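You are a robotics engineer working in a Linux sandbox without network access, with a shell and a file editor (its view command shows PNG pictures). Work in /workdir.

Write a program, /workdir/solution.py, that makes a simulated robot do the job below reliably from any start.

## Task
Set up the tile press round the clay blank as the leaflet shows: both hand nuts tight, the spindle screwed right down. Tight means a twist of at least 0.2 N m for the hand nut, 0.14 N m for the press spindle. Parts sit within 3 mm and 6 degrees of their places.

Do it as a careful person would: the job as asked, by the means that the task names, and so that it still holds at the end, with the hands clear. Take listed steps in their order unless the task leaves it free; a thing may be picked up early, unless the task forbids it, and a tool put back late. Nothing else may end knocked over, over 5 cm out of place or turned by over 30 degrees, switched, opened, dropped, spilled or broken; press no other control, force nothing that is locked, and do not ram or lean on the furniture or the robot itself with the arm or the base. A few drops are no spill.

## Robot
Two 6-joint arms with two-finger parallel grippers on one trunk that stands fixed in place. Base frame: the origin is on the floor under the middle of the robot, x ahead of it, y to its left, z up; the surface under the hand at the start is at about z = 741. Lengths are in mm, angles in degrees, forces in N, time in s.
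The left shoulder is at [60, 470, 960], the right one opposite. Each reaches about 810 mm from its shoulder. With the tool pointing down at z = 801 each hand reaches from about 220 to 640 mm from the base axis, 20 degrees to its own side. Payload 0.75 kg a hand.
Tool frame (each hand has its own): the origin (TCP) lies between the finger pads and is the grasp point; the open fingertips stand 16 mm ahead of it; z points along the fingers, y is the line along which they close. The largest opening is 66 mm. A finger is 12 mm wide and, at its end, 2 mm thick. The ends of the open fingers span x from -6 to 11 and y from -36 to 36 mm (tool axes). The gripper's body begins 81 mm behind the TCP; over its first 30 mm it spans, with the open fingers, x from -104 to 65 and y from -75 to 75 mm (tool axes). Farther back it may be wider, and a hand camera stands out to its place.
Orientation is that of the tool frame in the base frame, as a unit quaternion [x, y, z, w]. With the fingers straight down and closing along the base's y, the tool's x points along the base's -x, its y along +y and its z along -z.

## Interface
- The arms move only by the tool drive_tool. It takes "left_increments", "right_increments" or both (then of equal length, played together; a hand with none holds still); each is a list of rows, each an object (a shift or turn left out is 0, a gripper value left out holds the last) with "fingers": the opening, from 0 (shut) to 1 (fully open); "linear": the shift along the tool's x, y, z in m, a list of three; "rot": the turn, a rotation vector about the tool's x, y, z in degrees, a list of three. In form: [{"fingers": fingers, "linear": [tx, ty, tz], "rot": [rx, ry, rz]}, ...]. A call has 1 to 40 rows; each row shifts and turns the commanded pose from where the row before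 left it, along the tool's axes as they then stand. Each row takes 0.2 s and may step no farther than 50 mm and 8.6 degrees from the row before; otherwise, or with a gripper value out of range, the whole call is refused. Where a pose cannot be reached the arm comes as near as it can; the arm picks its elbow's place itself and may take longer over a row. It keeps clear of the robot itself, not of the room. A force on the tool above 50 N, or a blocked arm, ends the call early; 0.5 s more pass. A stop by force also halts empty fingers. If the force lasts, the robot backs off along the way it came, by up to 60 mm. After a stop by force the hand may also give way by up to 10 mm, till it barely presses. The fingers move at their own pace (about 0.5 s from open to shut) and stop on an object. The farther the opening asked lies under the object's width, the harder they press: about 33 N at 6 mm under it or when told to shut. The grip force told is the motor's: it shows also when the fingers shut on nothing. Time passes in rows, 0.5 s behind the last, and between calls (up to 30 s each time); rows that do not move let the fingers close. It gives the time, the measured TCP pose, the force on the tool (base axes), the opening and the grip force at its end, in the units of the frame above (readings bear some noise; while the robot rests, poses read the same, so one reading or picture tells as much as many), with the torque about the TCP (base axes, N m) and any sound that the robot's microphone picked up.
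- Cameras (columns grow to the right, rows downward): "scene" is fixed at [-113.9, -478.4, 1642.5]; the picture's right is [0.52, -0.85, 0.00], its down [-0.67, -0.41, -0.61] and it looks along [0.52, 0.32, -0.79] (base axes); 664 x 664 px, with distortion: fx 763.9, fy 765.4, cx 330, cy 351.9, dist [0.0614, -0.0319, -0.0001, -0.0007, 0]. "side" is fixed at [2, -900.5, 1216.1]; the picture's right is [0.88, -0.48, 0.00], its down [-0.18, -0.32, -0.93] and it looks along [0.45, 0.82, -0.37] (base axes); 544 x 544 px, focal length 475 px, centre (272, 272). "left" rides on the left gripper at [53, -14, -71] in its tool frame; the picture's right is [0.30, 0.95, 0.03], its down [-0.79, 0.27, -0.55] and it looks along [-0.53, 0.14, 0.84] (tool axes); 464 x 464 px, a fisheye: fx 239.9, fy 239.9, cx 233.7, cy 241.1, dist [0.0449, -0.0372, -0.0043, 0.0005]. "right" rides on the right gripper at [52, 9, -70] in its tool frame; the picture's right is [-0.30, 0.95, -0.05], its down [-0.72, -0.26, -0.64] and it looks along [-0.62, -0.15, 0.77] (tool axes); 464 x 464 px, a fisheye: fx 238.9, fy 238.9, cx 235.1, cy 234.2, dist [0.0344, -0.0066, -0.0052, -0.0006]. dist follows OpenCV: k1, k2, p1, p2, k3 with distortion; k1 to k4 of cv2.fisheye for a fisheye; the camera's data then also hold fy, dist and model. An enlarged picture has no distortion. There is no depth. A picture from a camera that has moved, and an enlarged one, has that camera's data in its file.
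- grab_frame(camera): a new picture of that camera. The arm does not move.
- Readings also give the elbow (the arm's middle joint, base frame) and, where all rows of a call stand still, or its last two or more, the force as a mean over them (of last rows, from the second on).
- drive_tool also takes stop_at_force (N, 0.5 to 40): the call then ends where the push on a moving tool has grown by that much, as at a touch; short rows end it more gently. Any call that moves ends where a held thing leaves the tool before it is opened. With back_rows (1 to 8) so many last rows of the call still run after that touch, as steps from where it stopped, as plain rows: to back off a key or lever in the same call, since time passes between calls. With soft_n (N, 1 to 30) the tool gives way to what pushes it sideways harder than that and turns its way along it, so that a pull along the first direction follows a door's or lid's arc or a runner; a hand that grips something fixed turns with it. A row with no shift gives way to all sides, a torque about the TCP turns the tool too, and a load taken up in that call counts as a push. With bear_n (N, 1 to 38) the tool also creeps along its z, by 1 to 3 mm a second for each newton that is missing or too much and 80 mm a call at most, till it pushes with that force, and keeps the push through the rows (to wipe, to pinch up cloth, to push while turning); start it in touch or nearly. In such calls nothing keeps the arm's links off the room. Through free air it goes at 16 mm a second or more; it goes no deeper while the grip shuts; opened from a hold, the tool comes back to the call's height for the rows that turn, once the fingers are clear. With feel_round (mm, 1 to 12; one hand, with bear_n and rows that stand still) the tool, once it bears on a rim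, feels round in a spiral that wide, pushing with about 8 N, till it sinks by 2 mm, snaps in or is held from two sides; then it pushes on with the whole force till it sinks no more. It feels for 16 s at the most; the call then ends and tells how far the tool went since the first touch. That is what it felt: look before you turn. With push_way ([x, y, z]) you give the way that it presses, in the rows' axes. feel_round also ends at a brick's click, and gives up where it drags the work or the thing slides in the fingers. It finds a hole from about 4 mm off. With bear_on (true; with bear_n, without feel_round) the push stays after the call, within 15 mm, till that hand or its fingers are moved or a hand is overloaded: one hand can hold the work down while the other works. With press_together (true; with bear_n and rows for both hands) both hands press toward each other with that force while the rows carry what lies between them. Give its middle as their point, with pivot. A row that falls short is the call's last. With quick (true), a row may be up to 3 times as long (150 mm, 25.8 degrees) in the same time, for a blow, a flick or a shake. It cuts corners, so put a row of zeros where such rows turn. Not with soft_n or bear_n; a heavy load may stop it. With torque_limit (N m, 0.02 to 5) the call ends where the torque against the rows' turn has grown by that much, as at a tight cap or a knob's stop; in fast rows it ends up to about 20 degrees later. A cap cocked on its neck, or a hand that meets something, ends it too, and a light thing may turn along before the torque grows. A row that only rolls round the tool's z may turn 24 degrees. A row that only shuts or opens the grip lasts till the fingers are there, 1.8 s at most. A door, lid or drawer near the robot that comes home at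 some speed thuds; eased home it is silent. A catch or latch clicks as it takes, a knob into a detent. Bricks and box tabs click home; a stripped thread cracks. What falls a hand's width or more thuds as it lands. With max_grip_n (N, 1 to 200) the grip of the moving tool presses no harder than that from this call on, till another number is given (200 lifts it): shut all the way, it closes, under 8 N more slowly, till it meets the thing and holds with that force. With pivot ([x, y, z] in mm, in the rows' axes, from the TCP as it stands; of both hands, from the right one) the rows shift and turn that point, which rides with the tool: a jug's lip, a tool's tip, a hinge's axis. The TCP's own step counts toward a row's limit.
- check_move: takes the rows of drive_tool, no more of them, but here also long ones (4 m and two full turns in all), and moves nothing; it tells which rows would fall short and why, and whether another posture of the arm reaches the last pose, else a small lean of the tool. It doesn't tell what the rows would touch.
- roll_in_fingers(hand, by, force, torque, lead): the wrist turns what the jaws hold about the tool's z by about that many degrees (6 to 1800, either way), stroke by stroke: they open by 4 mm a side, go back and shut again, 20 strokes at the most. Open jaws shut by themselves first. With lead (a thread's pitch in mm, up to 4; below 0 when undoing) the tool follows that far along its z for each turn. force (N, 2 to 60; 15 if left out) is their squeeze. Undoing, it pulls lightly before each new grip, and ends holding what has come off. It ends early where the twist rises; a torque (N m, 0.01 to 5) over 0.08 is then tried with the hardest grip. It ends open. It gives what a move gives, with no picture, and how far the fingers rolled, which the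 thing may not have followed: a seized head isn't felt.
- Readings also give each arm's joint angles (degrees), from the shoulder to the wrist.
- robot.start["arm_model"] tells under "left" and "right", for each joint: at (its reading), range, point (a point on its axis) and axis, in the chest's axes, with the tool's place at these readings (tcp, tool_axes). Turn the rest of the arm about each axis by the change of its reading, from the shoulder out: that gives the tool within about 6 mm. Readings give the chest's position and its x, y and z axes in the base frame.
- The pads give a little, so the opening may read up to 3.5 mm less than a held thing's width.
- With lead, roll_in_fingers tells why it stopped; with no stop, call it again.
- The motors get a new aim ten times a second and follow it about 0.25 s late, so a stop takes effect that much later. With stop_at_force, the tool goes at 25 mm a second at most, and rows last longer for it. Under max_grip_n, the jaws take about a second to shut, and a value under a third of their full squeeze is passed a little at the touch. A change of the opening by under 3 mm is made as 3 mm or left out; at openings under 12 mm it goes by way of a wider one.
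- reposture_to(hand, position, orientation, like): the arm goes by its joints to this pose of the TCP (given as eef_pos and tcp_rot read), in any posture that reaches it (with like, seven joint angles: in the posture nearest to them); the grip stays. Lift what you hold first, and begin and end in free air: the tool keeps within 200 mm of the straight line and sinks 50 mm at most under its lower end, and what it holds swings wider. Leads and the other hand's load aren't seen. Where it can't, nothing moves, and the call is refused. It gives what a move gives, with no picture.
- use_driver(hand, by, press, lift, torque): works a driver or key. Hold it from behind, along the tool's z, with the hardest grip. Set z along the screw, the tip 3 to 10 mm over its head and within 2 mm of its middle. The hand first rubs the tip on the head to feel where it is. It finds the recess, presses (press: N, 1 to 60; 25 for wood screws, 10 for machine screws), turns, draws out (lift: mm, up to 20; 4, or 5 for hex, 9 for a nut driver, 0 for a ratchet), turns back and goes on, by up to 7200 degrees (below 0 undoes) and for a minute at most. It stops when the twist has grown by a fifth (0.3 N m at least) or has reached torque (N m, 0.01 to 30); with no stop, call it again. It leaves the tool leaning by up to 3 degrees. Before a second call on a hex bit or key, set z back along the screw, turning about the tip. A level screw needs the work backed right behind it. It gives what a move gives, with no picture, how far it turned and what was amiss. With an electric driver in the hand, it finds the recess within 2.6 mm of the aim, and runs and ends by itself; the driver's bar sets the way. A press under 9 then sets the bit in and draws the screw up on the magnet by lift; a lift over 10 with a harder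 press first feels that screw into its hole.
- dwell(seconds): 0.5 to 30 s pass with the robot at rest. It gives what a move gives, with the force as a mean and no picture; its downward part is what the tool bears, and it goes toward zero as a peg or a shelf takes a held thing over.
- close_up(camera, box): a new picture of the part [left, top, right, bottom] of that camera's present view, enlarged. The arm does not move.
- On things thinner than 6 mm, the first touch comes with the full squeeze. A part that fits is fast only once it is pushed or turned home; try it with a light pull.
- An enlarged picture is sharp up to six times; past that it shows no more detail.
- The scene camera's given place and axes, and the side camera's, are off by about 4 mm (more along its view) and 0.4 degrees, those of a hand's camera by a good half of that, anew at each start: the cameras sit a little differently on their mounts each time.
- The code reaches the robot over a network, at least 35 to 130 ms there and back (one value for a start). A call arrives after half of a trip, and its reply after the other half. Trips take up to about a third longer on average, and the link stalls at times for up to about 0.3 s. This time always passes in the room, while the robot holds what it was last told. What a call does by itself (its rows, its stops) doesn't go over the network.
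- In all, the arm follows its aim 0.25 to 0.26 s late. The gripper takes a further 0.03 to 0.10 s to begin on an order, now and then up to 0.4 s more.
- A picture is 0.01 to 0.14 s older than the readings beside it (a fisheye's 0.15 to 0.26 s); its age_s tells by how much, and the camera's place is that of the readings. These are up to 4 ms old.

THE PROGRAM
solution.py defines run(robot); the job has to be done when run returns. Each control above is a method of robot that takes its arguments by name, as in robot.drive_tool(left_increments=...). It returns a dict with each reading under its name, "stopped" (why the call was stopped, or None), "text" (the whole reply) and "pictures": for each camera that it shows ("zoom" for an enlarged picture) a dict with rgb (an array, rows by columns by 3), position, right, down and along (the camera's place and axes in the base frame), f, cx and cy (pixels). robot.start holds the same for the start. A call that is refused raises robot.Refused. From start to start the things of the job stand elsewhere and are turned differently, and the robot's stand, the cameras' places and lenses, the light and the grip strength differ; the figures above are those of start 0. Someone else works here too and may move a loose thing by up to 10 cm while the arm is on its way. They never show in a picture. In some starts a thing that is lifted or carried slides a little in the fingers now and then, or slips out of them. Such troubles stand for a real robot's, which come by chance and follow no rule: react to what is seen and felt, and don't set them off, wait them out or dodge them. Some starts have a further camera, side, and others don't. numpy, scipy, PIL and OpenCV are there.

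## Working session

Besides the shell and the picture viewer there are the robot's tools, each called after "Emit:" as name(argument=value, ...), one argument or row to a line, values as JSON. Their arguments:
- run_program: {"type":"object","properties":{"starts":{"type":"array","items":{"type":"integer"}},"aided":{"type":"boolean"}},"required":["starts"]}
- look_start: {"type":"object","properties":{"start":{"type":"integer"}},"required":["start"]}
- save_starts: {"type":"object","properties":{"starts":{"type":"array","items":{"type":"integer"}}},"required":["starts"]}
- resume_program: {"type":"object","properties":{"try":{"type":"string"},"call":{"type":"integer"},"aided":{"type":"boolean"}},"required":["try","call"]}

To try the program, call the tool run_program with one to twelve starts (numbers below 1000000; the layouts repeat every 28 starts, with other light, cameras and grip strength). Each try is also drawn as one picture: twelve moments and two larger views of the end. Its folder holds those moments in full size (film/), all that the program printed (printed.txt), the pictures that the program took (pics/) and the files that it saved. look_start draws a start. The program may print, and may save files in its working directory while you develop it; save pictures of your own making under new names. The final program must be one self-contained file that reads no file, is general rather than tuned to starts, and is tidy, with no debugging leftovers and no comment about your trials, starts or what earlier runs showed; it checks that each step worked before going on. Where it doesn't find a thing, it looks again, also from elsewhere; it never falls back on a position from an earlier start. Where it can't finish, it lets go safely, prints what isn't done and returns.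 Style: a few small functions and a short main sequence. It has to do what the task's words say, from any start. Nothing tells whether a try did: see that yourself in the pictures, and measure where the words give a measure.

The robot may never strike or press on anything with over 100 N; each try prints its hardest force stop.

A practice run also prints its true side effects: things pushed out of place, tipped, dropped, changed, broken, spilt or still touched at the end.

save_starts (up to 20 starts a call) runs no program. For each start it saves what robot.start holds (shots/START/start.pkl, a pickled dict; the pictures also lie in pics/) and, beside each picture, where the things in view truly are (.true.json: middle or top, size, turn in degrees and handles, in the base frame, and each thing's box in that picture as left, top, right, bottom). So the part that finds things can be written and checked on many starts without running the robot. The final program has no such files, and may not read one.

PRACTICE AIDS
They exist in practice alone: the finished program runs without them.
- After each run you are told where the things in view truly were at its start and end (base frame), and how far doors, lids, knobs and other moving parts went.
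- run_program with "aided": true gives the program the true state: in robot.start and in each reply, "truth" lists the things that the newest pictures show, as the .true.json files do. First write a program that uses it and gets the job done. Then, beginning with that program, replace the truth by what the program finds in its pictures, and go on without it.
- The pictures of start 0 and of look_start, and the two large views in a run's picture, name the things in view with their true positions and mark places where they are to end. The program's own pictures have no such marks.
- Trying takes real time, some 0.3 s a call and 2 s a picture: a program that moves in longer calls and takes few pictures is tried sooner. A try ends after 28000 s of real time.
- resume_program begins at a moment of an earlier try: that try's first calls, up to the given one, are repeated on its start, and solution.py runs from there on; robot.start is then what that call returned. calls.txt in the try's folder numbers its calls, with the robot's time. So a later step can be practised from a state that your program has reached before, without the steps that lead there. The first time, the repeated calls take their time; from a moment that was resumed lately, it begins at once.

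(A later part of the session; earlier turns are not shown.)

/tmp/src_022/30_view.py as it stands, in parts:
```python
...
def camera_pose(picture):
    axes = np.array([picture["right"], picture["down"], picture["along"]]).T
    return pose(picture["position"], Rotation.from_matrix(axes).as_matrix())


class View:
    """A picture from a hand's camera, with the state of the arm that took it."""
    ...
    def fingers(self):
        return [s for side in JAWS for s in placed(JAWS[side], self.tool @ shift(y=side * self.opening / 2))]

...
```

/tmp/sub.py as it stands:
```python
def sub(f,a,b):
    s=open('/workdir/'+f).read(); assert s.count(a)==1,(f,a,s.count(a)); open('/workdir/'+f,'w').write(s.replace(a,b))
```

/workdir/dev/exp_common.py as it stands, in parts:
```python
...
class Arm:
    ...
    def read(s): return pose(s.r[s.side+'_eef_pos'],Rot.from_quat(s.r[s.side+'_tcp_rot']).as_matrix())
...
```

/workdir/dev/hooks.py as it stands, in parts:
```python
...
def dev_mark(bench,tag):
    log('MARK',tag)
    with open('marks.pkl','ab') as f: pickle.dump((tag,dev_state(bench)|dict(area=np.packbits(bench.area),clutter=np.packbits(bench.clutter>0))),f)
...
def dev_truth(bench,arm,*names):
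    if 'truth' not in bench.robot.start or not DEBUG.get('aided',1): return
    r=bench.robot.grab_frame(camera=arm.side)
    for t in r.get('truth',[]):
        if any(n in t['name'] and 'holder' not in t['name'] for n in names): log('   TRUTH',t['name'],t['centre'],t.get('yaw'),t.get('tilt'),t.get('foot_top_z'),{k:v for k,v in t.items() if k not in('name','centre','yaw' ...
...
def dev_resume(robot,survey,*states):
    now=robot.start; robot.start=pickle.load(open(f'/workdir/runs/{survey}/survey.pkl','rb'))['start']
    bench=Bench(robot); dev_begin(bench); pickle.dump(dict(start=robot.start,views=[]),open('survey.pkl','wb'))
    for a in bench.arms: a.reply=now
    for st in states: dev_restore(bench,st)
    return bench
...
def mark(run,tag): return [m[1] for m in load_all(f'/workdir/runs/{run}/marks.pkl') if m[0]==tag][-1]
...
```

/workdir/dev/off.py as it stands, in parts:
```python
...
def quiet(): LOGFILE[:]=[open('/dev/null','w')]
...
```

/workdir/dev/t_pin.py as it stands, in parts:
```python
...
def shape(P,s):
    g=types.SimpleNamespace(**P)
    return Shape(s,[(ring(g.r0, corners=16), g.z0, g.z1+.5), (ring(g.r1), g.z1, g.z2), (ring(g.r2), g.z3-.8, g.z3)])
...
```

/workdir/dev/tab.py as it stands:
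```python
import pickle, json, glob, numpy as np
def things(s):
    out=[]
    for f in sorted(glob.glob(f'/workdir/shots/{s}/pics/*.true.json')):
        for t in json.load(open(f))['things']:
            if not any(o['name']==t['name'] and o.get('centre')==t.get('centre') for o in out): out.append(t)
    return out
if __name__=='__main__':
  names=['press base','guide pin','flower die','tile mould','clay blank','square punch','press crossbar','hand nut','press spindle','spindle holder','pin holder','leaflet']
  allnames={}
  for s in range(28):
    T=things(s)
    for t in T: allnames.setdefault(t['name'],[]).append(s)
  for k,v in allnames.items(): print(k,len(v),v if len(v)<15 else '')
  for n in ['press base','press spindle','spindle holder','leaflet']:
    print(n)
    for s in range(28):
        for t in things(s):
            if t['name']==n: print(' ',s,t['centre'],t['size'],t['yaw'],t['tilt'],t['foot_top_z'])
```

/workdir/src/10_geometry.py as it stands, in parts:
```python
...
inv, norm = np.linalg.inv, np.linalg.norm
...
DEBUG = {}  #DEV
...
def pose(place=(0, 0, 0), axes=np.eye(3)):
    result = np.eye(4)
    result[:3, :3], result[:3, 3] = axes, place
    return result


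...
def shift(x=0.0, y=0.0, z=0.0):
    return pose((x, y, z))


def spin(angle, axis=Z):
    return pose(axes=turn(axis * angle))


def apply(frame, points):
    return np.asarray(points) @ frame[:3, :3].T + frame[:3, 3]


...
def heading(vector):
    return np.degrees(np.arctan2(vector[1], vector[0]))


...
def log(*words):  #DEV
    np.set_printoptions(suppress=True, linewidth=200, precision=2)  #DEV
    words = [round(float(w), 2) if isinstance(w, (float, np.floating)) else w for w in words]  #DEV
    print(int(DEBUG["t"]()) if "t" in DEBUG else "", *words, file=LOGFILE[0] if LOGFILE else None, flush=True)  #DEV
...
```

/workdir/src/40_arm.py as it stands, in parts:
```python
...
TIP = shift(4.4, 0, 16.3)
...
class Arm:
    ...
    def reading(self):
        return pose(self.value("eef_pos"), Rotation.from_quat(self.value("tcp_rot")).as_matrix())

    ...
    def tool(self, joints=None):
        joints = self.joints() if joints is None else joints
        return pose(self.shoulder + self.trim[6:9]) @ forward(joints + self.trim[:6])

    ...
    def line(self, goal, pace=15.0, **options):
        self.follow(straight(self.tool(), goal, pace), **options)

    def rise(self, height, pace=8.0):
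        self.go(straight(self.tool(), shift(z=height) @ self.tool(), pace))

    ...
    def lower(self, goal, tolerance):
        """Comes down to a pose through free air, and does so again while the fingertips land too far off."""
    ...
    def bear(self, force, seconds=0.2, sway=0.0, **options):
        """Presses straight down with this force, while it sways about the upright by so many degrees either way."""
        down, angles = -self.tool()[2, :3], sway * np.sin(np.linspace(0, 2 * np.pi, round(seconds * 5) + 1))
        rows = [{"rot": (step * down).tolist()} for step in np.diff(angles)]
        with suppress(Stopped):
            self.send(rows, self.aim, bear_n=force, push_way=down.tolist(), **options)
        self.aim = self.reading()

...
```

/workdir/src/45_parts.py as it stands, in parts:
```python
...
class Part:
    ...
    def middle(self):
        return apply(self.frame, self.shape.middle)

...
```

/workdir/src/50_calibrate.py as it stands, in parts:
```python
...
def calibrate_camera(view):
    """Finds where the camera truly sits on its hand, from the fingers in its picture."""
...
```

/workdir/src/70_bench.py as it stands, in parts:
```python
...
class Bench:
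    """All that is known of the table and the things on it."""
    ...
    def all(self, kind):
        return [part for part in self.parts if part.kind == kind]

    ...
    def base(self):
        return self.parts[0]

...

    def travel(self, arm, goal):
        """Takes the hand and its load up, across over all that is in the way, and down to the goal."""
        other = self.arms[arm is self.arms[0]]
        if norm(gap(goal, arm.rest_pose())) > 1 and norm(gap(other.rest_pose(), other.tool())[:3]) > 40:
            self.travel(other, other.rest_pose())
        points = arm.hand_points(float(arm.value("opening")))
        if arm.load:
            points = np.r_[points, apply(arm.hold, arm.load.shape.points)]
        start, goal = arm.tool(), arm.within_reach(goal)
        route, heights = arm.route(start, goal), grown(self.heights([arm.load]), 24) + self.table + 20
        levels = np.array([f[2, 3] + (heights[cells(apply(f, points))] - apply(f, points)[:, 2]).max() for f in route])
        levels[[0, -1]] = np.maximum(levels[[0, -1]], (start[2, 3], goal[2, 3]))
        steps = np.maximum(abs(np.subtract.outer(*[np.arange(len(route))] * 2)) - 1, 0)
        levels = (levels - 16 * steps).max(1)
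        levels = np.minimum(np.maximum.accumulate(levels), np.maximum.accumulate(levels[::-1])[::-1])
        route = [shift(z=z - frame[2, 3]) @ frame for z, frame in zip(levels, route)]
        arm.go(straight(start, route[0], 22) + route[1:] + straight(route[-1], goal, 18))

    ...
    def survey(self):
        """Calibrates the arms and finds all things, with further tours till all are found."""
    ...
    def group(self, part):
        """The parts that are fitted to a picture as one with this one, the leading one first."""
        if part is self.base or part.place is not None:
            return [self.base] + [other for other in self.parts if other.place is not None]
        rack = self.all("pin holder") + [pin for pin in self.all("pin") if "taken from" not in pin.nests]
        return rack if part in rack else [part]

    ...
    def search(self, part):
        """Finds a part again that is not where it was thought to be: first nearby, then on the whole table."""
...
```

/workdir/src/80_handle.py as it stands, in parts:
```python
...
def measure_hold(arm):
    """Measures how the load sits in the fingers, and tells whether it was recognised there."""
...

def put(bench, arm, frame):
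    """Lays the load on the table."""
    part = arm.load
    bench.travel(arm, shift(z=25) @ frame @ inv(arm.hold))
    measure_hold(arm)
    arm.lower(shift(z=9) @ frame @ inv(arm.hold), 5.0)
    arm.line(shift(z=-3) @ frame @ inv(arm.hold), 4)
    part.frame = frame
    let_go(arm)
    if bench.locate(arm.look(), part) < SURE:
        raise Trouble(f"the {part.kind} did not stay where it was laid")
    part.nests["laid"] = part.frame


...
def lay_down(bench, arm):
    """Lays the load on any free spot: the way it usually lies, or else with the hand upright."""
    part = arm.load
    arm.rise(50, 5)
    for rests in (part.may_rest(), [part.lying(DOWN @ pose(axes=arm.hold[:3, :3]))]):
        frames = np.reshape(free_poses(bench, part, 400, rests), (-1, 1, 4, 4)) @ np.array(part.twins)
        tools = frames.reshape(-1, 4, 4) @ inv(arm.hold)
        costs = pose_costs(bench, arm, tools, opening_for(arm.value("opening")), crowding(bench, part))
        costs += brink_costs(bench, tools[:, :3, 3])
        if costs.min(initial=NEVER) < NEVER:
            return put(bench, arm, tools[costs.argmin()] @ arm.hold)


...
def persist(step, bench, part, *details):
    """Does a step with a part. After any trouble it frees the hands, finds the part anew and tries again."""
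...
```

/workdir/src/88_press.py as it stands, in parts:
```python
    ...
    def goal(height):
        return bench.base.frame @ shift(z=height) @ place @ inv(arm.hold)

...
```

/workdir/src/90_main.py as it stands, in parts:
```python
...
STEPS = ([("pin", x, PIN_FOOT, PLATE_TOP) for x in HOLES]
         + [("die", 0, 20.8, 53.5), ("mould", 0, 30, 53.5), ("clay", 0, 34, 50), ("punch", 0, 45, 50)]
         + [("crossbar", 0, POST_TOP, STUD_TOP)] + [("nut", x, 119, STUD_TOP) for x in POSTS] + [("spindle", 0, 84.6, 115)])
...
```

View /workdir/runs/054_start219/film.png

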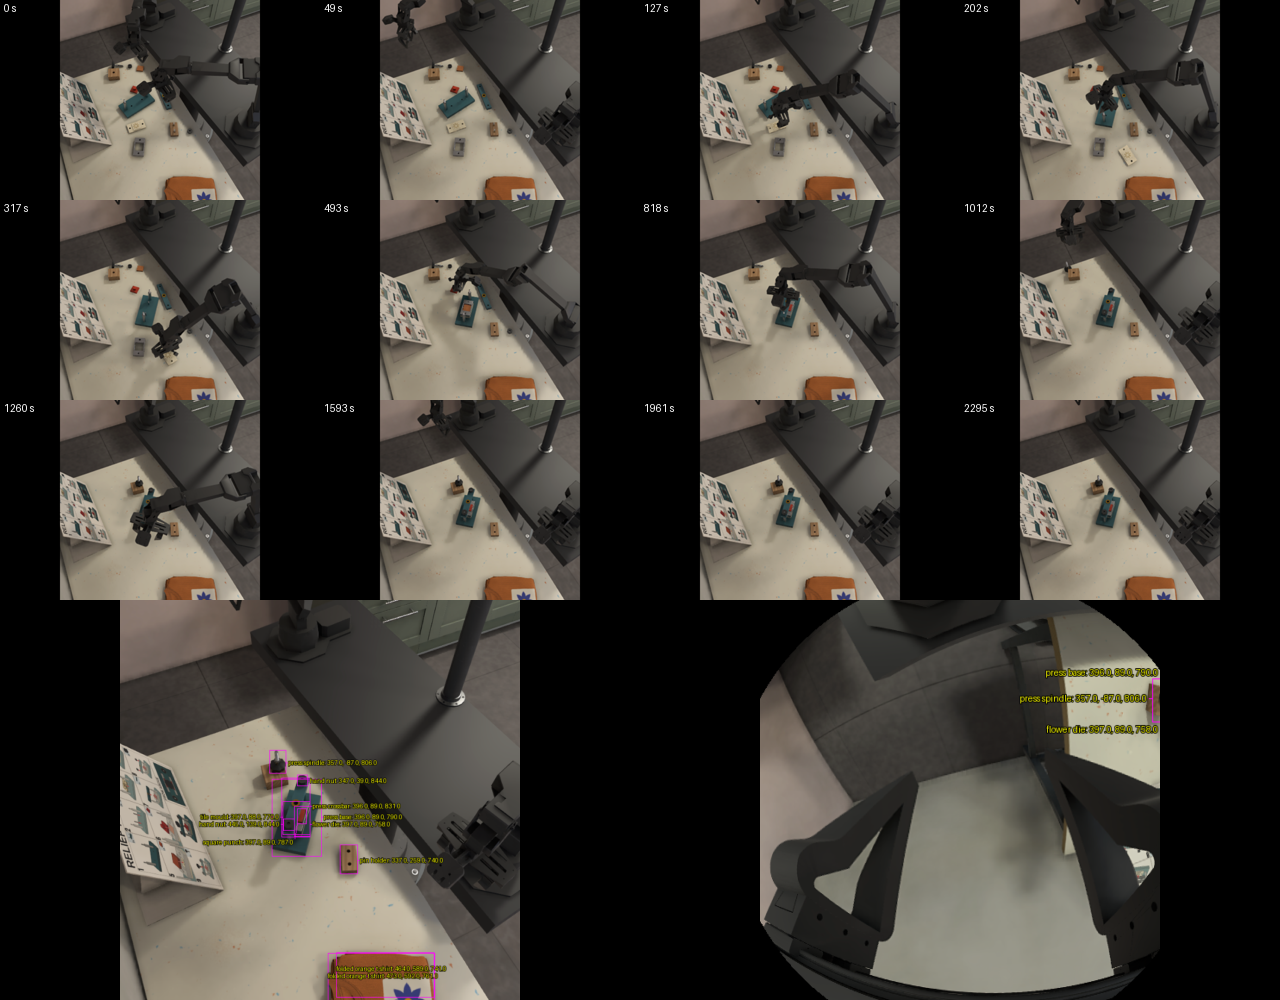

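```bash
cd /workdir/runs/054_start219; ls . film; ls pics | wc -l; ls pics | tail -5; grep -n -i "stopp\|left the tool" calls.txt | cut -c1-200 | grep -v torque; head -3 calls.txt | cut -c1-200
```

```text
.:
calls.txt
film
film.png
pics
printed.txt
solution.py

film:
00_0s.png
01_49s.png
02_127s.png
03_202s.png
04_317s.png
05_493s.png
06_818s.png
07_1012s.png
08_1260s.png
09_1593s.png
10_1961s.png
11_2295s.png
556
991_left.png
994_left.json
994_left.png
998_right.json
998_right.png
1 4.5 s drive_tool
2 6.3 s drive_tool
3 7.5 s dwell
```

```bash
cd /workdir/runs/054_start219; awk '$2>960 && $2<1200' calls.txt | awk '{printf "%s:%s:%s ",$1,$2,substr($4,1,4)}'; echo; cat ../../dev/mont.py; python - <<'E'
import glob,cv2,numpy as np,re
T={int(l.split()[0]):float(l.split()[1]) for l in open('calls.txt')}
fs=sorted([f for f in glob.glob('pics/*right.png')+glob.glob('pics/*zoom.png')],key=lambda f:int(re.findall(r'\d+',f)[0]))
fs=[f for f in fs if 975<T.get(int(re.findall(r'\d+',f)[0]),0)<1200]
print(fs)
ims=[]
for f in fs[:20]:
    im=cv2.resize(cv2.imread(f),(380,380)); n=int(re.findall(r'\d+',f)[0]); cv2.putText(im,f'{n} t{T[n]}',(4,16),0,.55,(0,255,255),1); ims.append(im)
while len(ims)%5: ims.append(0*ims[0])
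cv2.imwrite('/tmp/m.png',np.vstack([np.hstack(ims[i:i+5]) for i in range(0,len(ims),5)]))
E
```

```text
565:961.5:driv 566:962.6:dwel 567:962.8:grab 568:964.4:driv 569:966.4:driv 570:967.9:driv 571:968.9:driv 572:972.2:driv 573:973.5:driv 574:975.7:driv 575:976.9:dwel 576:977.0:grab 577:980.3:driv 578:981.4:dwel 579:981.6:grab 580:1012.4:driv 581:1015.3:driv 582:1016.4:dwel 583:1016.5:grab 584:1019.8:driv 585:1021.0:dwel 586:1021.1:grab 587:1022.3:driv 588:1024.8:driv 589:1025.9:dwel 590:1026.0:grab 591:1028.1:driv 592:1029.2:dwel 593:1029.4:grab 594:1033.5:driv 595:1035.2:driv 596:1036.3:dwel 597:1036.4:grab 598:1038.1:driv 599:1040.2:driv 600:1041.0:driv 601:1043.9:driv 602:1047.0:driv 603:1047.9:driv 604:1050.9:driv 605:1055.0:driv 606:1056.1:dwel 607:1056.2:grab 608:1058.9:driv 609:1059.9:driv 610:1063.7:driv 611:1064.8:driv 612:1066.4:driv 613:1067.6:dwel 614:1067.7:grab 615:1071.0:driv 616:1072.1:dwel 617:1072.2:grab 618:1094.5:driv 619:1097.2:driv 620:1098.3:dwel 621:1098.5:grab 622:1100.8:driv 623:1101.9:dwel 624:1102.0:grab 625:1108.3:driv 626:1109.5:dwel 627:1109.6:grab 628:1113.1:driv 629:1114.2:dwel 630:1114.3:grab 631:1116.4:driv 632:1117.5:dwel 633:1117.7:grab 634:1122.2:driv 635:1123.3:dwel 636:1123.4:grab 637:1126.9:driv 638:1128.1:dwel 639:1128.2:grab 640:1132.1:driv 641:1134.7:driv 642:1135.9:dwel 643:1136.2:grab 644:1138.4:driv 645:1139.6:dwel 646:1139.7:grab 647:1146.0:driv 648:1147.1:dwel 649:1147.3:grab 650:1150.8:driv 651:1151.9:dwel 652:1152.0:grab 653:1154.1:driv 654:1155.2:dwel 655:1155.4:grab 656:1159.9:driv 657:1161.0:dwel 658:1161.1:grab 659:1164.6:driv 660:1165.7:dwel 661:1165.9:grab 662:1196.9:driv 
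import sys, cv2, numpy as np
def mont(files,out,cols=3,size=None):
    ims=[cv2.imread(f) if isinstance(f,str) else f for f in files]
    if size: ims=[cv2.resize(i,(size,int(size*i.shape[0]/i.shape[1])),interpolation=cv2.INTER_AREA if size<i.shape[1] else cv2.INTER_CUBIC) for i in ims]
    h=max(i.shape[0] for i in ims); w=max(i.shape[1] for i in ims)
    rows=(len(ims)+cols-1)//cols
    M=np.zeros((rows*h,cols*w,3),np.uint8)
    for k,i in enumerate(ims): M[k//cols*h:k//cols*h+i.shape[0],k%cols*w:k%cols*w+i.shape[1]]=i
    cv2.imwrite(out,M)
if __name__=='__main__':
    mont(sys.argv[4:],sys.argv[1],int(sys.argv[2]),int(sys.argv[3]) or None)
['pics/612_right.png', 'pics/616_right.png', 'pics/619_right.png', 'pics/628_right.png', 'pics/631_right.png', 'pics/636_right.png', 'pics/639_right.png', 'pics/643_right.png', 'pics/646_right.png', 'pics/650_right.png', 'pics/660_right.png']
```

View /tmp/m.png

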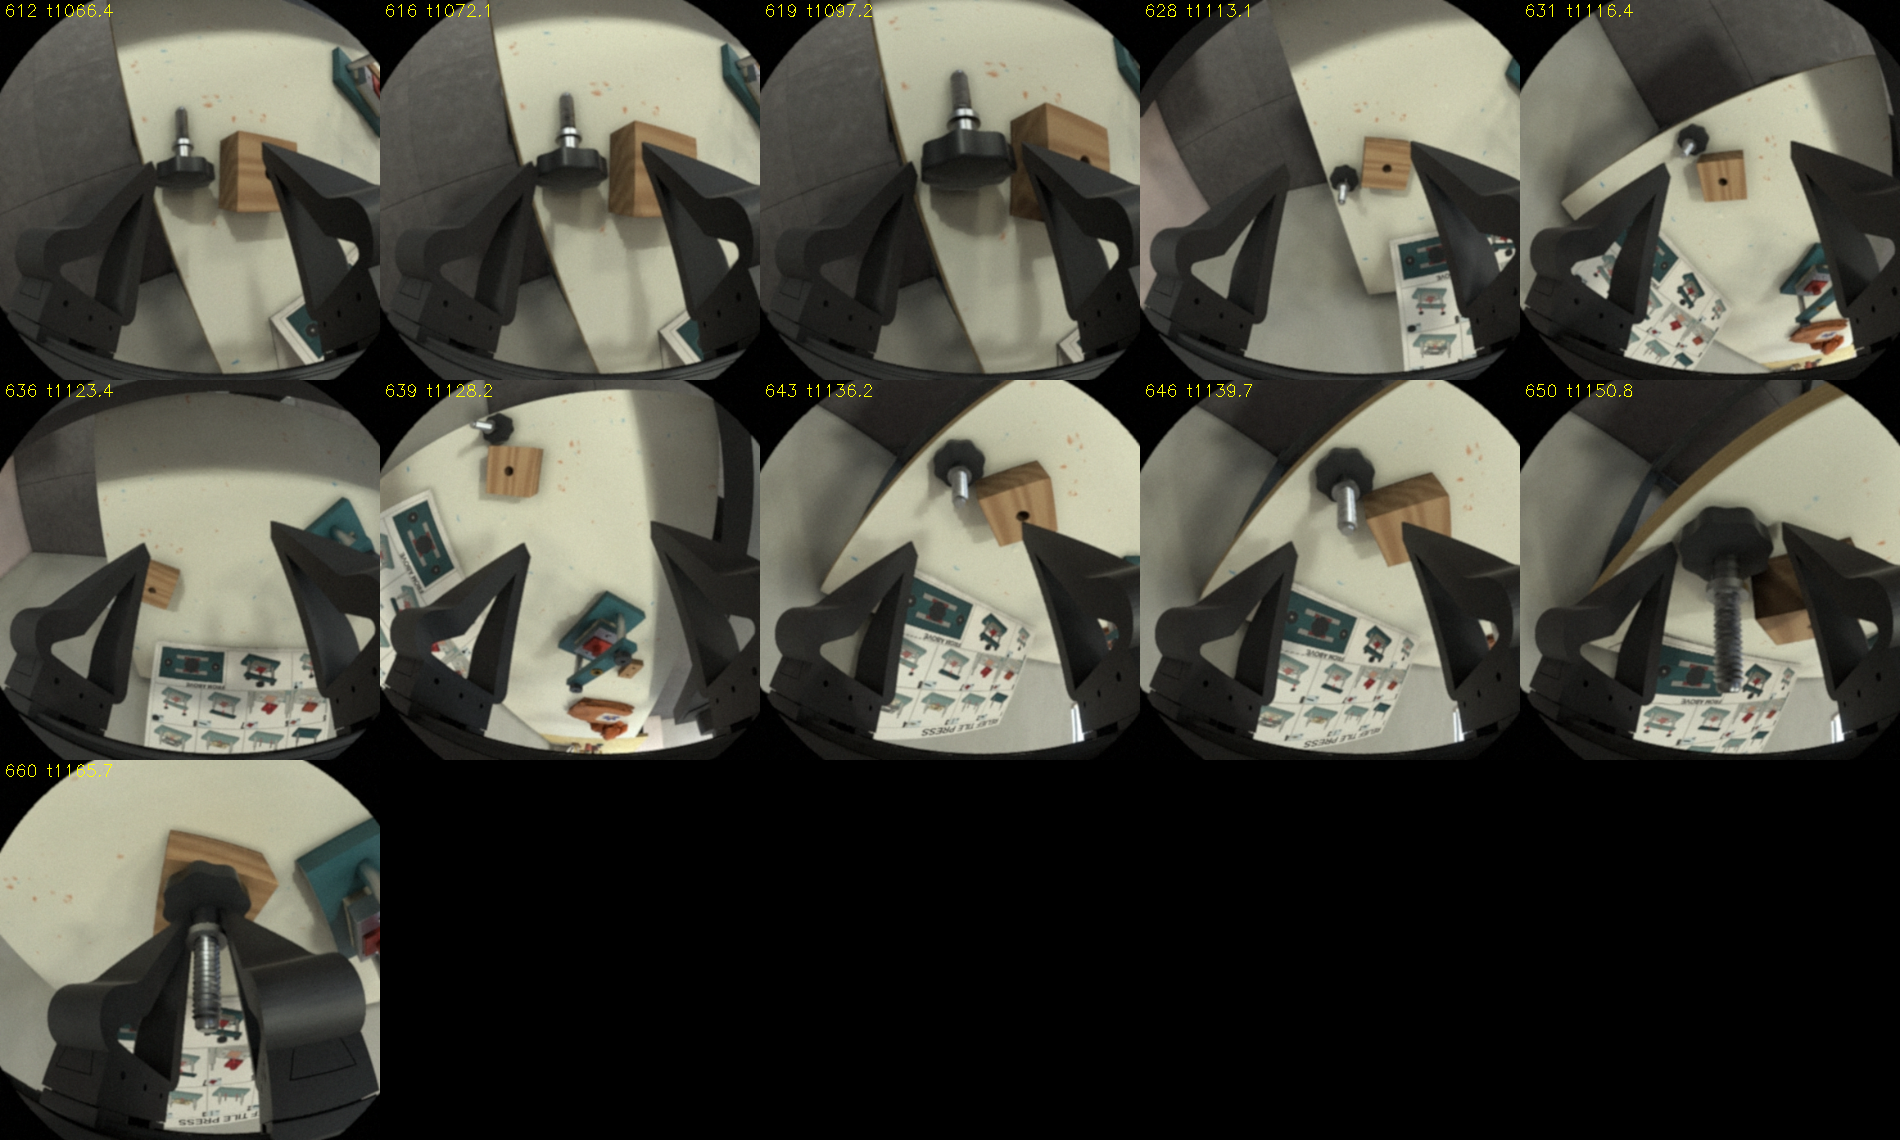

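```bash
cd /workdir/runs/054_start219; ls pics/*.png | sed 's/pics.//' | sort -n | awk -F_ '$1>590 && $1<700' | tr '\n' ' '; cat pics/660_right.json | head -c 900; echo; python - <<'E'
import glob,cv2,numpy as np,re,json
fs=sorted(glob.glob('pics/*.png'),key=lambda f:int(re.findall(r'\d+',f)[0]))
fs=[f for f in fs if 645<=int(re.findall(r'\d+',f)[0])<=690]
ims=[]
for f in fs[:12]:
    j=json.load(open(f[:-3]+'json')); print(f,j.get('position'),j.get('along'),j.get('t'))
    im=cv2.resize(cv2.imread(f),(464,464)); cv2.putText(im,f,(4,16),0,.55,(0,255,255),1); ims.append(im)
while len(ims)%4: ims.append(0*ims[0])
cv2.imwrite('/tmp/m.png',np.vstack([np.hstack(ims[i:i+4]) for i in range(0,len(ims),4)]))
E
```

```text
592_left.png 598_left.png 612_right.png 616_right.png 619_right.png 628_right.png 631_right.png 636_right.png 639_right.png 643_right.png 646_right.png 650_right.png 660_right.png 668_right.png 671_right.png 675_left.png 678_left.png 681_left.png 684_left.png 687_left.png 691_left.png 694_left.png 698_right.png {"position": [289.4, -87.5, 855.6], "right": [-0.0368, 0.9985, 0.0414], "down": [0.4917, -0.0179, 0.8705], "along": [0.87, 0.0523, -0.4903], "f": 240.7, "cx": 241.9, "cy": 242.8, "fy": 240.7, "dist": [0.0326, -0.0132, -0.0018, 0.0004], "model": "fisheye", "age_s": 0.217}
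pics/646_right.png [402.6, -362.3, 884.7] [0.6324, 0.5271, -0.5676] None
pics/650_right.png [401.5, -362.4, 807.5] [0.6187, 0.5435, -0.5673] None
pics/660_right.png [289.4, -87.5, 855.6] [0.87, 0.0523, -0.4903] None
pics/668_right.png [269.1, -86.2, 1013.6] [0.5931, -0.111, -0.7975] None
pics/671_right.png [349.4, -171.9, 1014.2] [0.2105, 0.5006, -0.8397] None
pics/675_left.png [280.0, 279.6, 1062.6] [0.5337, 0.1764, -0.8271] None
pics/678_left.png [478.2, 269.8, 1058.1] [0.4711, 0.4746, -0.7435] None
pics/681_left.png [534.4, 240.9, 1037.1] [-0.3721, -0.3952, -0.8399] None
pics/684_left.png [464.7, 96.5, 1025.2] [0.5542, -0.6591, -0.5084] None
pics/687_left.png [375.8, 137.9, 1017.8] [0.1772, -0.5288, -0.8301] None
```

View /tmp/m.png

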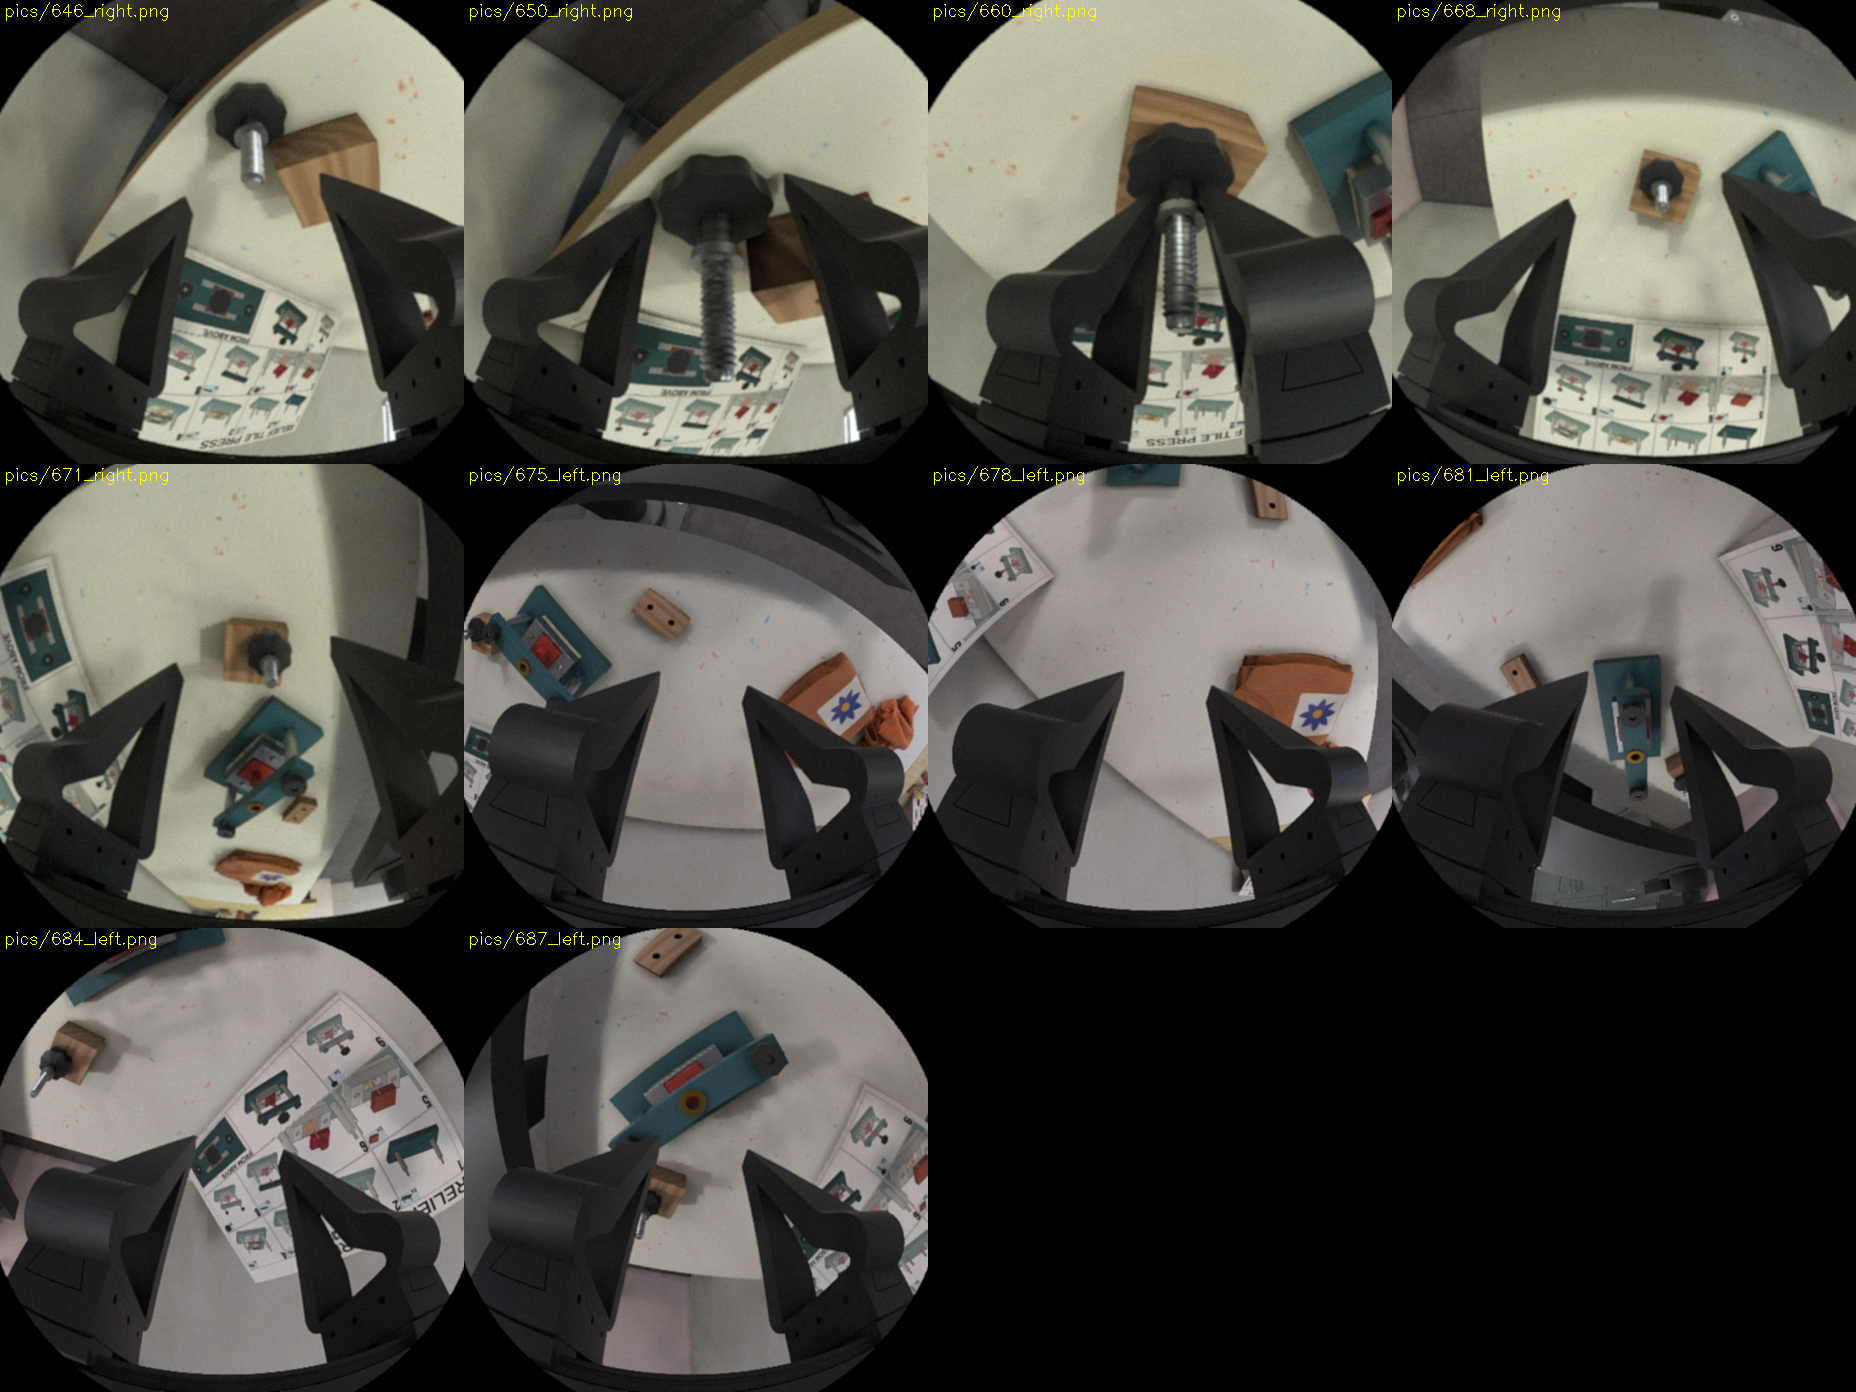

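```bash
cd /workdir; cat dev/x_bar.py; cat dev/build.sh; cat > /tmp/kd.py <<'E'
exec(open('/workdir/dev/off.py').read()); quiet()
import re
for f in sorted(glob.glob('runs/*/log.txt')):
    L=open(f).read().split('\n')
    for i,l in enumerate(L):
        m=re.match(r'\d+ search spindle \d+ \[(.*)\]',l)
        if m:
            v=np.array(m.group(1).split(),float).reshape(-1,2); b=v[v[:,1].argmax()]
            if b[0]>170 and b[1]>0.45:
                print(f,l[:12],b); print('   ',' | '.join(x[:90] for x in L[i+1:i+40] if re.search('plan|gripped|TROUBLE|hold|pick',x))[:520])
E
python /tmp/kd.py | tail -40
```

```text
RES={'049_start192':602.3,'048_start182':471.4,'044_start156':0}
def run(robot):
    name=min(RES,key=lambda n:abs(robot.start['t']-mark(n,'step 6 crossbar')['t']))
    bench=dev_resume(robot,name,mark(name,'step 6 crossbar'))
    for a in bench.arms: a.aim=a.reading()
    for p in bench.all('pin'): p.nests['taken from']=p.frame
    part=bench.all('crossbar')[0]; s=bench.scale
    places=pose(s*Z*POST_TOP)@np.array(part.twins); depth=s*(STUD_TOP-POST_TOP)
    try:
        arm,g=fetch(bench,part,bench.base.frame@places,seat_costs(bench,part,places,depth)); place=places[g]
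        goal=lambda h,e=np.eye(4): bench.base.frame@e@shift(z=h)@place@inv(arm.hold)
        inward = unit((arm.shoulder - goal(0)[:3, 3]) * [1, 1, 0])
        for dx,dy,yaw in OFFS:
            log('TRIAL',dx,dy,yaw)
            sight(bench,arm,goal(depth+25)); log('BASE',bench.base.frame[:3,3],heading(bench.base.frame[:3,0]),tilt(bench.base.frame))
            arm.lower(pose(0.7*inward)@goal(depth+6,shift(dx,dy)@spin(yaw)),0.7)
            log("lined", depth, gap(inv(bench.base.frame) @ arm.tool() @ arm.hold, place))
            ok=press_home(bench,arm,place,depth,False); log('RESULT',ok); print(dx,dy,yaw,ok)
            measure_hold(arm); arm.line(goal(depth+3),1.5); arm.rise(22,5)
    except Exception: log(traceback.format_exc()); print(traceback.format_exc()[-400:])
OFFS=[(0,0,0),(0,0,0),(0,1.5,1.15),(0,1.5,-1.15),(0,-1.5,1.15),(0,-1.5,-1.15),(0,2.5,0),(0,0,2),(2.5,0,0),(0,0,0),(2,1.5,1.2),(-2,-1.5,1.2)]
#!/bin/bash
cd /workdir; cat src/*.py "$@" > solution.py; python3 -c "import ast;ast.parse(open('solution.py').read())"
```

Emit:
save_starts(
  starts=[219],
)

```text
shots/219: start.pkl, pics/000_scene.true.json, pics/000_right.true.json, pics/000_left.true.json, pics/000_side.true.json
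```

```bash
cd /workdir; cat src/30_view.py | sed -n 1,75p; ls runs/054_start219/pics/*.png | sed 's/.*pics.//' | sort -n | head -22 | tr '\n' ' '; cp solution.py old/final_054.py; cat > solution.py <<'E'
def run(robot):
    print(robot.start['text'][:1500])
    for t in robot.grab_frame(camera='scene').get('truth',[]):
        if 'spindle' in t['name']: print(t)
    robot.grab_frame(camera='right')
E
```

```text
# ---------------------------------------------------------------- pictures

def camera_pose(picture):
    axes = np.array([picture["right"], picture["down"], picture["along"]]).T
    return pose(picture["position"], Rotation.from_matrix(axes).as_matrix())


class View:
    """A picture from a hand's camera, with the state of the arm that took it."""

    def __init__(self, arm, picture):
        self.arm, self.joints, self.opening = arm, arm.joints(), float(arm.value("opening"))
        self.frame = arm.tool() @ arm.mount
        self.rgb, self.size = picture["rgb"], len(picture["rgb"])
        self.focal = np.array([picture["f"], picture.get("fy", picture["f"])])
        self.centre = np.array([picture["cx"], picture["cy"]])
        self.fisheye = picture["dist"] if picture.get("model") == "fisheye" else None
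        self.slopes = {}

    @property
    def eye(self):
        return self.frame[:3, 3]

    @property
    def tool(self):
        return self.frame @ inv(self.arm.mount)

    def fingers(self):
        return [s for side in JAWS for s in placed(JAWS[side], self.tool @ shift(y=side * self.opening / 2))]

    def project(self, points):
        local = (np.atleast_2d(points) - self.eye) @ self.frame[:3, :3]
        gain = 1 / np.maximum(local[..., 2], 1e-3)
        if self.fisheye is not None:
            off = np.hypot(local[..., 0], local[..., 1]) + 1e-9
            angle = np.arctan2(off, local[..., 2])
            gain = angle * np.polyval([*self.fisheye[::-1], 1], np.minimum(angle, 1.2) ** 2) / off
        return local[..., :2] * gain[..., None] * self.focal + self.centre - 0.5

    def contains(self, pixels, border=3):
        inside = np.all((pixels > border) & (pixels < self.size - 1 - border), -1)
        return inside if self.fisheye is None else inside & (norm(pixels - self.centre, axis=-1) < 0.52 * self.size)

    def pixels_per_mm(self, point):
        return self.focal[0] / norm(point - self.eye)

    def open_area(self):
        """The pixels that the fingers leave free."""
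        mask = np.ones((self.size, self.size), np.uint8)
        for piece in self.arm.hand(self.opening)[:4]:
            points = apply(self.tool, np.linspace(piece[:, None], piece, 7).reshape(-1, 3))
            cv2.fillConvexPoly(mask, cv2.convexHull(np.clip(self.project(points), -9999, 9999).astype(np.int32)), 0)
        return cv2.erode(mask, np.ones((11, 11)))

    def colours(self, grid):
        """The colours at a grid of points, and which of them are in sight."""
        pixels = self.project(grid).astype(np.float32)
        seen = self.contains(pixels) & (cv2.remap(self.open_area(), pixels, None, cv2.INTER_NEAREST) > 0)
        return cv2.remap(self.rgb, pixels, None, cv2.INTER_CUBIC), seen & (pixels[..., 1] < 0.8 * self.size)

    def slope(self, blur):
        """Colour gradients along columns and rows, in units of the picture's grain."""
        if blur not in self.slopes:
            image = np.log(cv2.GaussianBlur(self.rgb.astype(np.float32), (0, 0), blur) + 40)
            pair = [cv2.Sobel(image, cv2.CV_32F, *way) / 8 for way in ((1, 0), (0, 1))]
            grain = 1.5 * np.median(norm(pair[0][::3, ::3], axis=2)) + 0.004 / blur
            self.slopes[blur] = [part / grain for part in pair]
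        return self.slopes[blur]

    def contrast(self, pixels, normals, blur):
        """Edge strength across the normals at rows of pixels."""
        grid = pixels.astype(np.float32)
        across, down = (cv2.remap(part, grid, None, cv2.INTER_LINEAR) for part in self.slope(blur))
000_left.png 000_right.png 000_scene.png 000_side.png 005_left.png 006_zoom.png 009_left.png 014_left.png 018_left.png 021_left.png 025_left.png 029_left.png 034_right.png 035_zoom.png 038_right.png 043_right.png 047_right.png 050_right.png 054_right.png 058_right.png 065_left.png 068_left.png 
```

Emit:
resume_program(
  try="054_start219",
  call=602,
  aided=true,
)

```text
start 219: the program ran to its end; ended at 1047 s after 2 calls; force stops 1, the hardest at 50 N; side effects: press spindle holder was pushed out of place; press spindle is still touched; picture: runs/056_start219/film.png
truly, at the start (base frame, mm): press base middle [429.0, 12.0, 790.0], turned -174.0 degrees; guide pin middle [347.0, 275.0, 757.0], turned -55.0 degrees; guide pin middle [329.0, 242.0, 757.0], turned 39.0 degrees; flower die middle [499.0, 134.0, 737.0], turned 170.0 degrees; tile mould middle [543.0, 247.0, 740.0], turned 55.0 degrees; clay blank middle [284.0, -209.0, 736.0], turned 50.0 degrees; square punch middle [391.0, -83.0, 744.0], turned -52.0 degrees; press crossbar middle [270.0, 50.0, 740.0], turned -103.0 degrees; hand nut middle [273.0, 310.0, 739.0], turned 105.0 degrees; hand nut middle [332.0, -258.0, 739.0], turned -44.0 degrees; press spindle middle [397.0, -299.0, 746.0], turned -147.0 degrees; pin holder middle [338.0, 258.0, 740.0], turned -119.0 degrees; spindle holder middle [448.0, -243.0, 750.0], turned -115.0 degrees; leaflet middle [740.0, -65.0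, 870.0], turned -94.0 degrees
truly, at the end (base frame, mm): press base middle [396.0, 89.0, 790.0], turned -135.0 degrees; guide pin middle [421.0, 114.0, 760.0], turned 169.0 degrees; guide pin middle [371.0, 64.0, 760.0], turned 81.0 degrees; flower die middle [397.0, 89.0, 758.0], turned 45.0 degrees; tile mould middle [397.0, 88.0, 770.0], turned 45.0 degrees; clay blank middle [397.0, 89.0, 769.0], turned -45.0 degrees; square punch middle [397.0, 89.0, 787.0], turned -45.0 degrees; press crossbar middle [396.0, 89.0, 831.0], turned 45.0 degrees; hand nut middle [347.0, 39.0, 844.0], turned -41.0 degrees; hand nut middle [445.0, 139.0, 844.0], turned 180.0 degrees; press spindle middle [434.0, -93.0, 806.0], turned 57.0 degrees; spindle holder middle [420.0, -96.0, 750.0], turned -94.0 degrees; leaflet middle [740.0, -65.0, 870.0], turned -94.0 degrees; folded orange t-shirt middle [473.0, 592.0, 761.0]; pin holder middle [337.0, 259.0, 740.0], turned -120.0 degrees; folded orange t-shirt middle [464.0, 589.0, 741.0]
t: 1047.0
left_eef_pos: [258.5, 505.4, 1046.8]
left_tcp_rot: [-0.089, 0.996, -0.008, 0.001]
left_ft_force: [0.9, 0.1, -0.8]
left_wrist_torque: [-0.03, 0.03, 0.01]
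left_opening: 41.0
left_finger_force: 0.0
left_joint angles: [-11.0, -30.0, 0.0, 120.5, 0.9, 89.5, -0.9]
left_elbow: [-37.0, 451.1, 1249.8]
right_eef_pos: [431.2, -89.2, 801.4]
right_tcp_rot: [0.778, -0.615, -0.073, -0.107]
right_ft_force: [-0.1, 2.0, 4.3]
right_wrist_torque: [0.01, 0.09, -0.05]
right_opening: 15.5
right_finger_force: 33.3
right_joint angles: [41.9, 40.0, 0.0, 81.6, 13.7, 48.5, -69.8]
right_elbow: [237.0, -311.0, 1151.9]
right joints allow a turn about the tool's z of: [240.0, -100.0]
chest position: [-0.1, -0.0, 959.9]
chest axes: [[1.0, 0.0, 0.0001], [0.0, 1.0, 0.0], [-0.0001, 0.0, 1.0]]
stops so far: 1, the hardest at 50 N
stopped in row 10 (right hand): the force on the tool passed its limit at 50 N (the readings are from after the stop); the commanded pose is now the measured one
{'name': 'press spindle', 'centre': [433.0, -93.0, 806.0], 'size': [45.0, 45.0, 74.0], 'yaw': 57.0, 'tilt': 179, 'foot_top_z': [768.0, 844.0]}
{'name': 'spindle holder', 'centre': [420.0, -96.0, 750.0], 'size': [66.0, 66.0, 37.0], 'yaw': -94.0, 'tilt': 0, 'foot_top_z': [731.0, 769.0]}
```

```bash
cd /workdir; python - <<'E'
exec(open('dev/sub.py').read())
sub('src/70_bench.py','''    def travel(self, arm, goal):
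        """Takes the hand and its load up, across over all that is in the way, and down to the goal."""''','''    def travel(self, arm, goal, headroom=20):
        """Takes the hand and its load up, across over all that is in the way, and down to the goal."""''')
sub('src/70_bench.py','''+ self.table + 20
''','''+ self.table + headroom
''')
sub('src/80_handle.py','''def put(bench, arm, frame):
    """Lays the load on the table."""
    part = arm.load
    bench.travel(arm, shift(z=25) @ frame @ inv(arm.hold))
    measure_hold(arm)
    arm.lower(shift(z=9) @ frame @ inv(arm.hold), 5.0)
    arm.line(shift(z=-3) @ frame @ inv(arm.hold), 4)
''','''def put(bench, arm, frame, sag=0.0):
    """Lays the load on the table. One that may hang lower than thought, by up to sag, is let down by touch."""
    part = arm.load
    bench.travel(arm, shift(z=25 + sag) @ frame @ inv(arm.hold), 20 + sag)
    measure_hold(arm)
    arm.lower(shift(z=9 + sag) @ frame @ inv(arm.hold), 5.0)
    if sag:
        arm.bear(3.5, sag / 13 + 1.6)
    else:
        arm.line(shift(z=-3) @ frame @ inv(arm.hold), 4)
''')
sub('src/80_handle.py','''    """Lays the load on any free spot: the way it usually lies, or else with the hand upright."""
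    part = arm.load
    arm.rise(50, 5)
''','''    """Lays the load on any free spot: the way it usually lies, or else with the hand upright.
    A tall part may have slid down between the fingers."""
    part = arm.load
    above = apply(arm.tool() @ arm.hold, part.shape.points)[:, 2].max() - (arm.tool() @ TIP)[2, 3]
    arm.rise(50, 5)
''')
sub('src/80_handle.py','''tools[costs.argmin()] @ arm.hold)''','''tools[costs.argmin()] @ arm.hold, min(above, 55) * (above > 15))''')
E
cat > /tmp/mk.py <<'E'
exec(open('/workdir/dev/off.py').read()); quiet()
import json,re
def clean_survey(run):
    s=run.split('start')[1]; st=pickle.load(open(f'shots/{s}/start.pkl','rb')); st.pop('truth',None)
    b=Bench(types.SimpleNamespace(start=st)); br={a.side:a.bracket for a in b.arms}
    fs=sorted(glob.glob(f'runs/{run}/pics/*.png'),key=lambda f:int(os.path.basename(f).split('_')[0]))[4 if 'side' in st['pictures'] else 3:][:16]
    views=[]
    for f in fs:
        pic=json.load(open(f[:-3]+'json'))|dict(rgb=cv2.imread(f)[...,::-1].copy())
        if 'zoom' in f: print(calibrate_camera(View(a,pic))); continue
        a=b.arms['right' in f]; rd=camera_pose(pic)@inv(br[a.side])
        a.reply=dict(st,**{f'{a.side}_eef_pos':rd[:3,3],f'{a.side}_tcp_rot':Rotation.from_matrix(rd[:3,:3]).as_quat()})
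        views.append(View(a,pic))
    b.tour=lambda twist=0:views
    b.survey(); return b,st
b,st=clean_survey(sys.argv[1]); DEBUG['t']=lambda:0
for p in b.parts: print(p.kind,p.middle.round(),round(heading(p.frame[:3,0])))
os.chdir('runs/'+sys.argv[1]); pickle.dump(dict(start=st,views=[]),open('survey.pkl','wb')); dev_mark(b,'survey')
E
python /tmp/mk.py 054_start219
```

```text
True
True
base [428.  12. 786.] 5
crossbar [268.  50. 737.] 77
punch [390. -84. 739.] 38
mould [542. 248. 735.] 55
pin holder [337. 258. 736.] 61
clay [ 282. -209.  733.] 50
spindle holder [ 447. -243.  746.] 65
die [498. 134. 732.] 170
nut [271. 310. 735.] 35
nut [ 330. -258.  734.] 18
spindle [ 394. -299.  742.] -24
pin [328. 242. 752.] 61
pin [346. 275. 752.] 61
```

```bash
cd /workdir; cp /tmp/mk.py dev/mk.py; cat > dev/x_219.py <<'E'
def run(robot):
    name='054_start219'
    bench=dev_resume(robot,name,mark(name,'survey'))
    for a in bench.arms: a.aim=a.reading()
    bench.base.frame=shift(395,89,bench.table)@spin(45)
    for kind,x,z,_ in STEPS[:-1]:
        p=next(p for p in bench.all(kind) if p.place is None); p.nests['taken from']=p.frame
        p.place=pose(bench.scale*(X*x+Z*(111.3 if kind=='nut' else z))); p.frame=bench.base.frame@p.place
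    part=bench.all('spindle')[0]; part.lifted=True
    try:
        bench.search(part); dev_truth(bench,bench.arms[1],'spindle')
        persist(assemble,bench,part,*STEPS[-1][1:])
    except Exception: log(traceback.format_exc()); print(traceback.format_exc()[-400:])
E
dev/build.sh dev/hooks.py dev/x_219.py
```

```text
(no output)
```

Emit:
resume_program(
  try="054_start219",
  call=579,
  aided=true,
)

```text
start 219: the simulator could not run this start; take another
```

```bash
cd /workdir; ls -d runs/05[5-9]*; ls runs/057* 2>/dev/null; cat runs/057*/log.txt 2>/dev/null | tail; free -m; ps aux --sort=-rss | head -4 | cut -c1-160
```

```text
runs/056_start219
runs/057_start219
log.txt
pics
printed.txt
s001.jpg
searches.pkl
snaps.pkl
solution.py
survey.pkl
trace.pkl
991 search spindle 170 [ 72.99   0.35 179.93   0.46   0.18   0.32  55.04   0.32  70.25   0.39 178.44   0.43   3.29   0.31  71.25   0.38]
1084 search spindle 2000 [ 73.04   0.31 179.94   0.59   0.07   0.25  54.95   0.33  73.7    0.28 179.59   0.51   1.81   0.2   72.46   0.27]
1084    snap 1
1084 plan spindle 4.79 now 0.11 direct 1000.31 arm 1 via [ 410.   -120.    801.29] lean 4.97 5.0 w 44.88
               total        used        free      shared  buff/cache   available
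Mem:            3984         391        3533          13         351        3593
Swap:              0           0           0
USER       PID %CPU %MEM    VSZ   RSS TTY      STAT START   TIME COMMAND
root         1  0.5  0.3  67540 15088 ?        S<Ll Jan04   7:51 /process_api --firecracker-init --addr 0.0.0.0:2024 --max-ws-buffer-size 32768 --block-local-co
agent      451  0.0  0.1   6108  5136 ?        Ss   Jan04   0:01 bash /dev/fd/3
```

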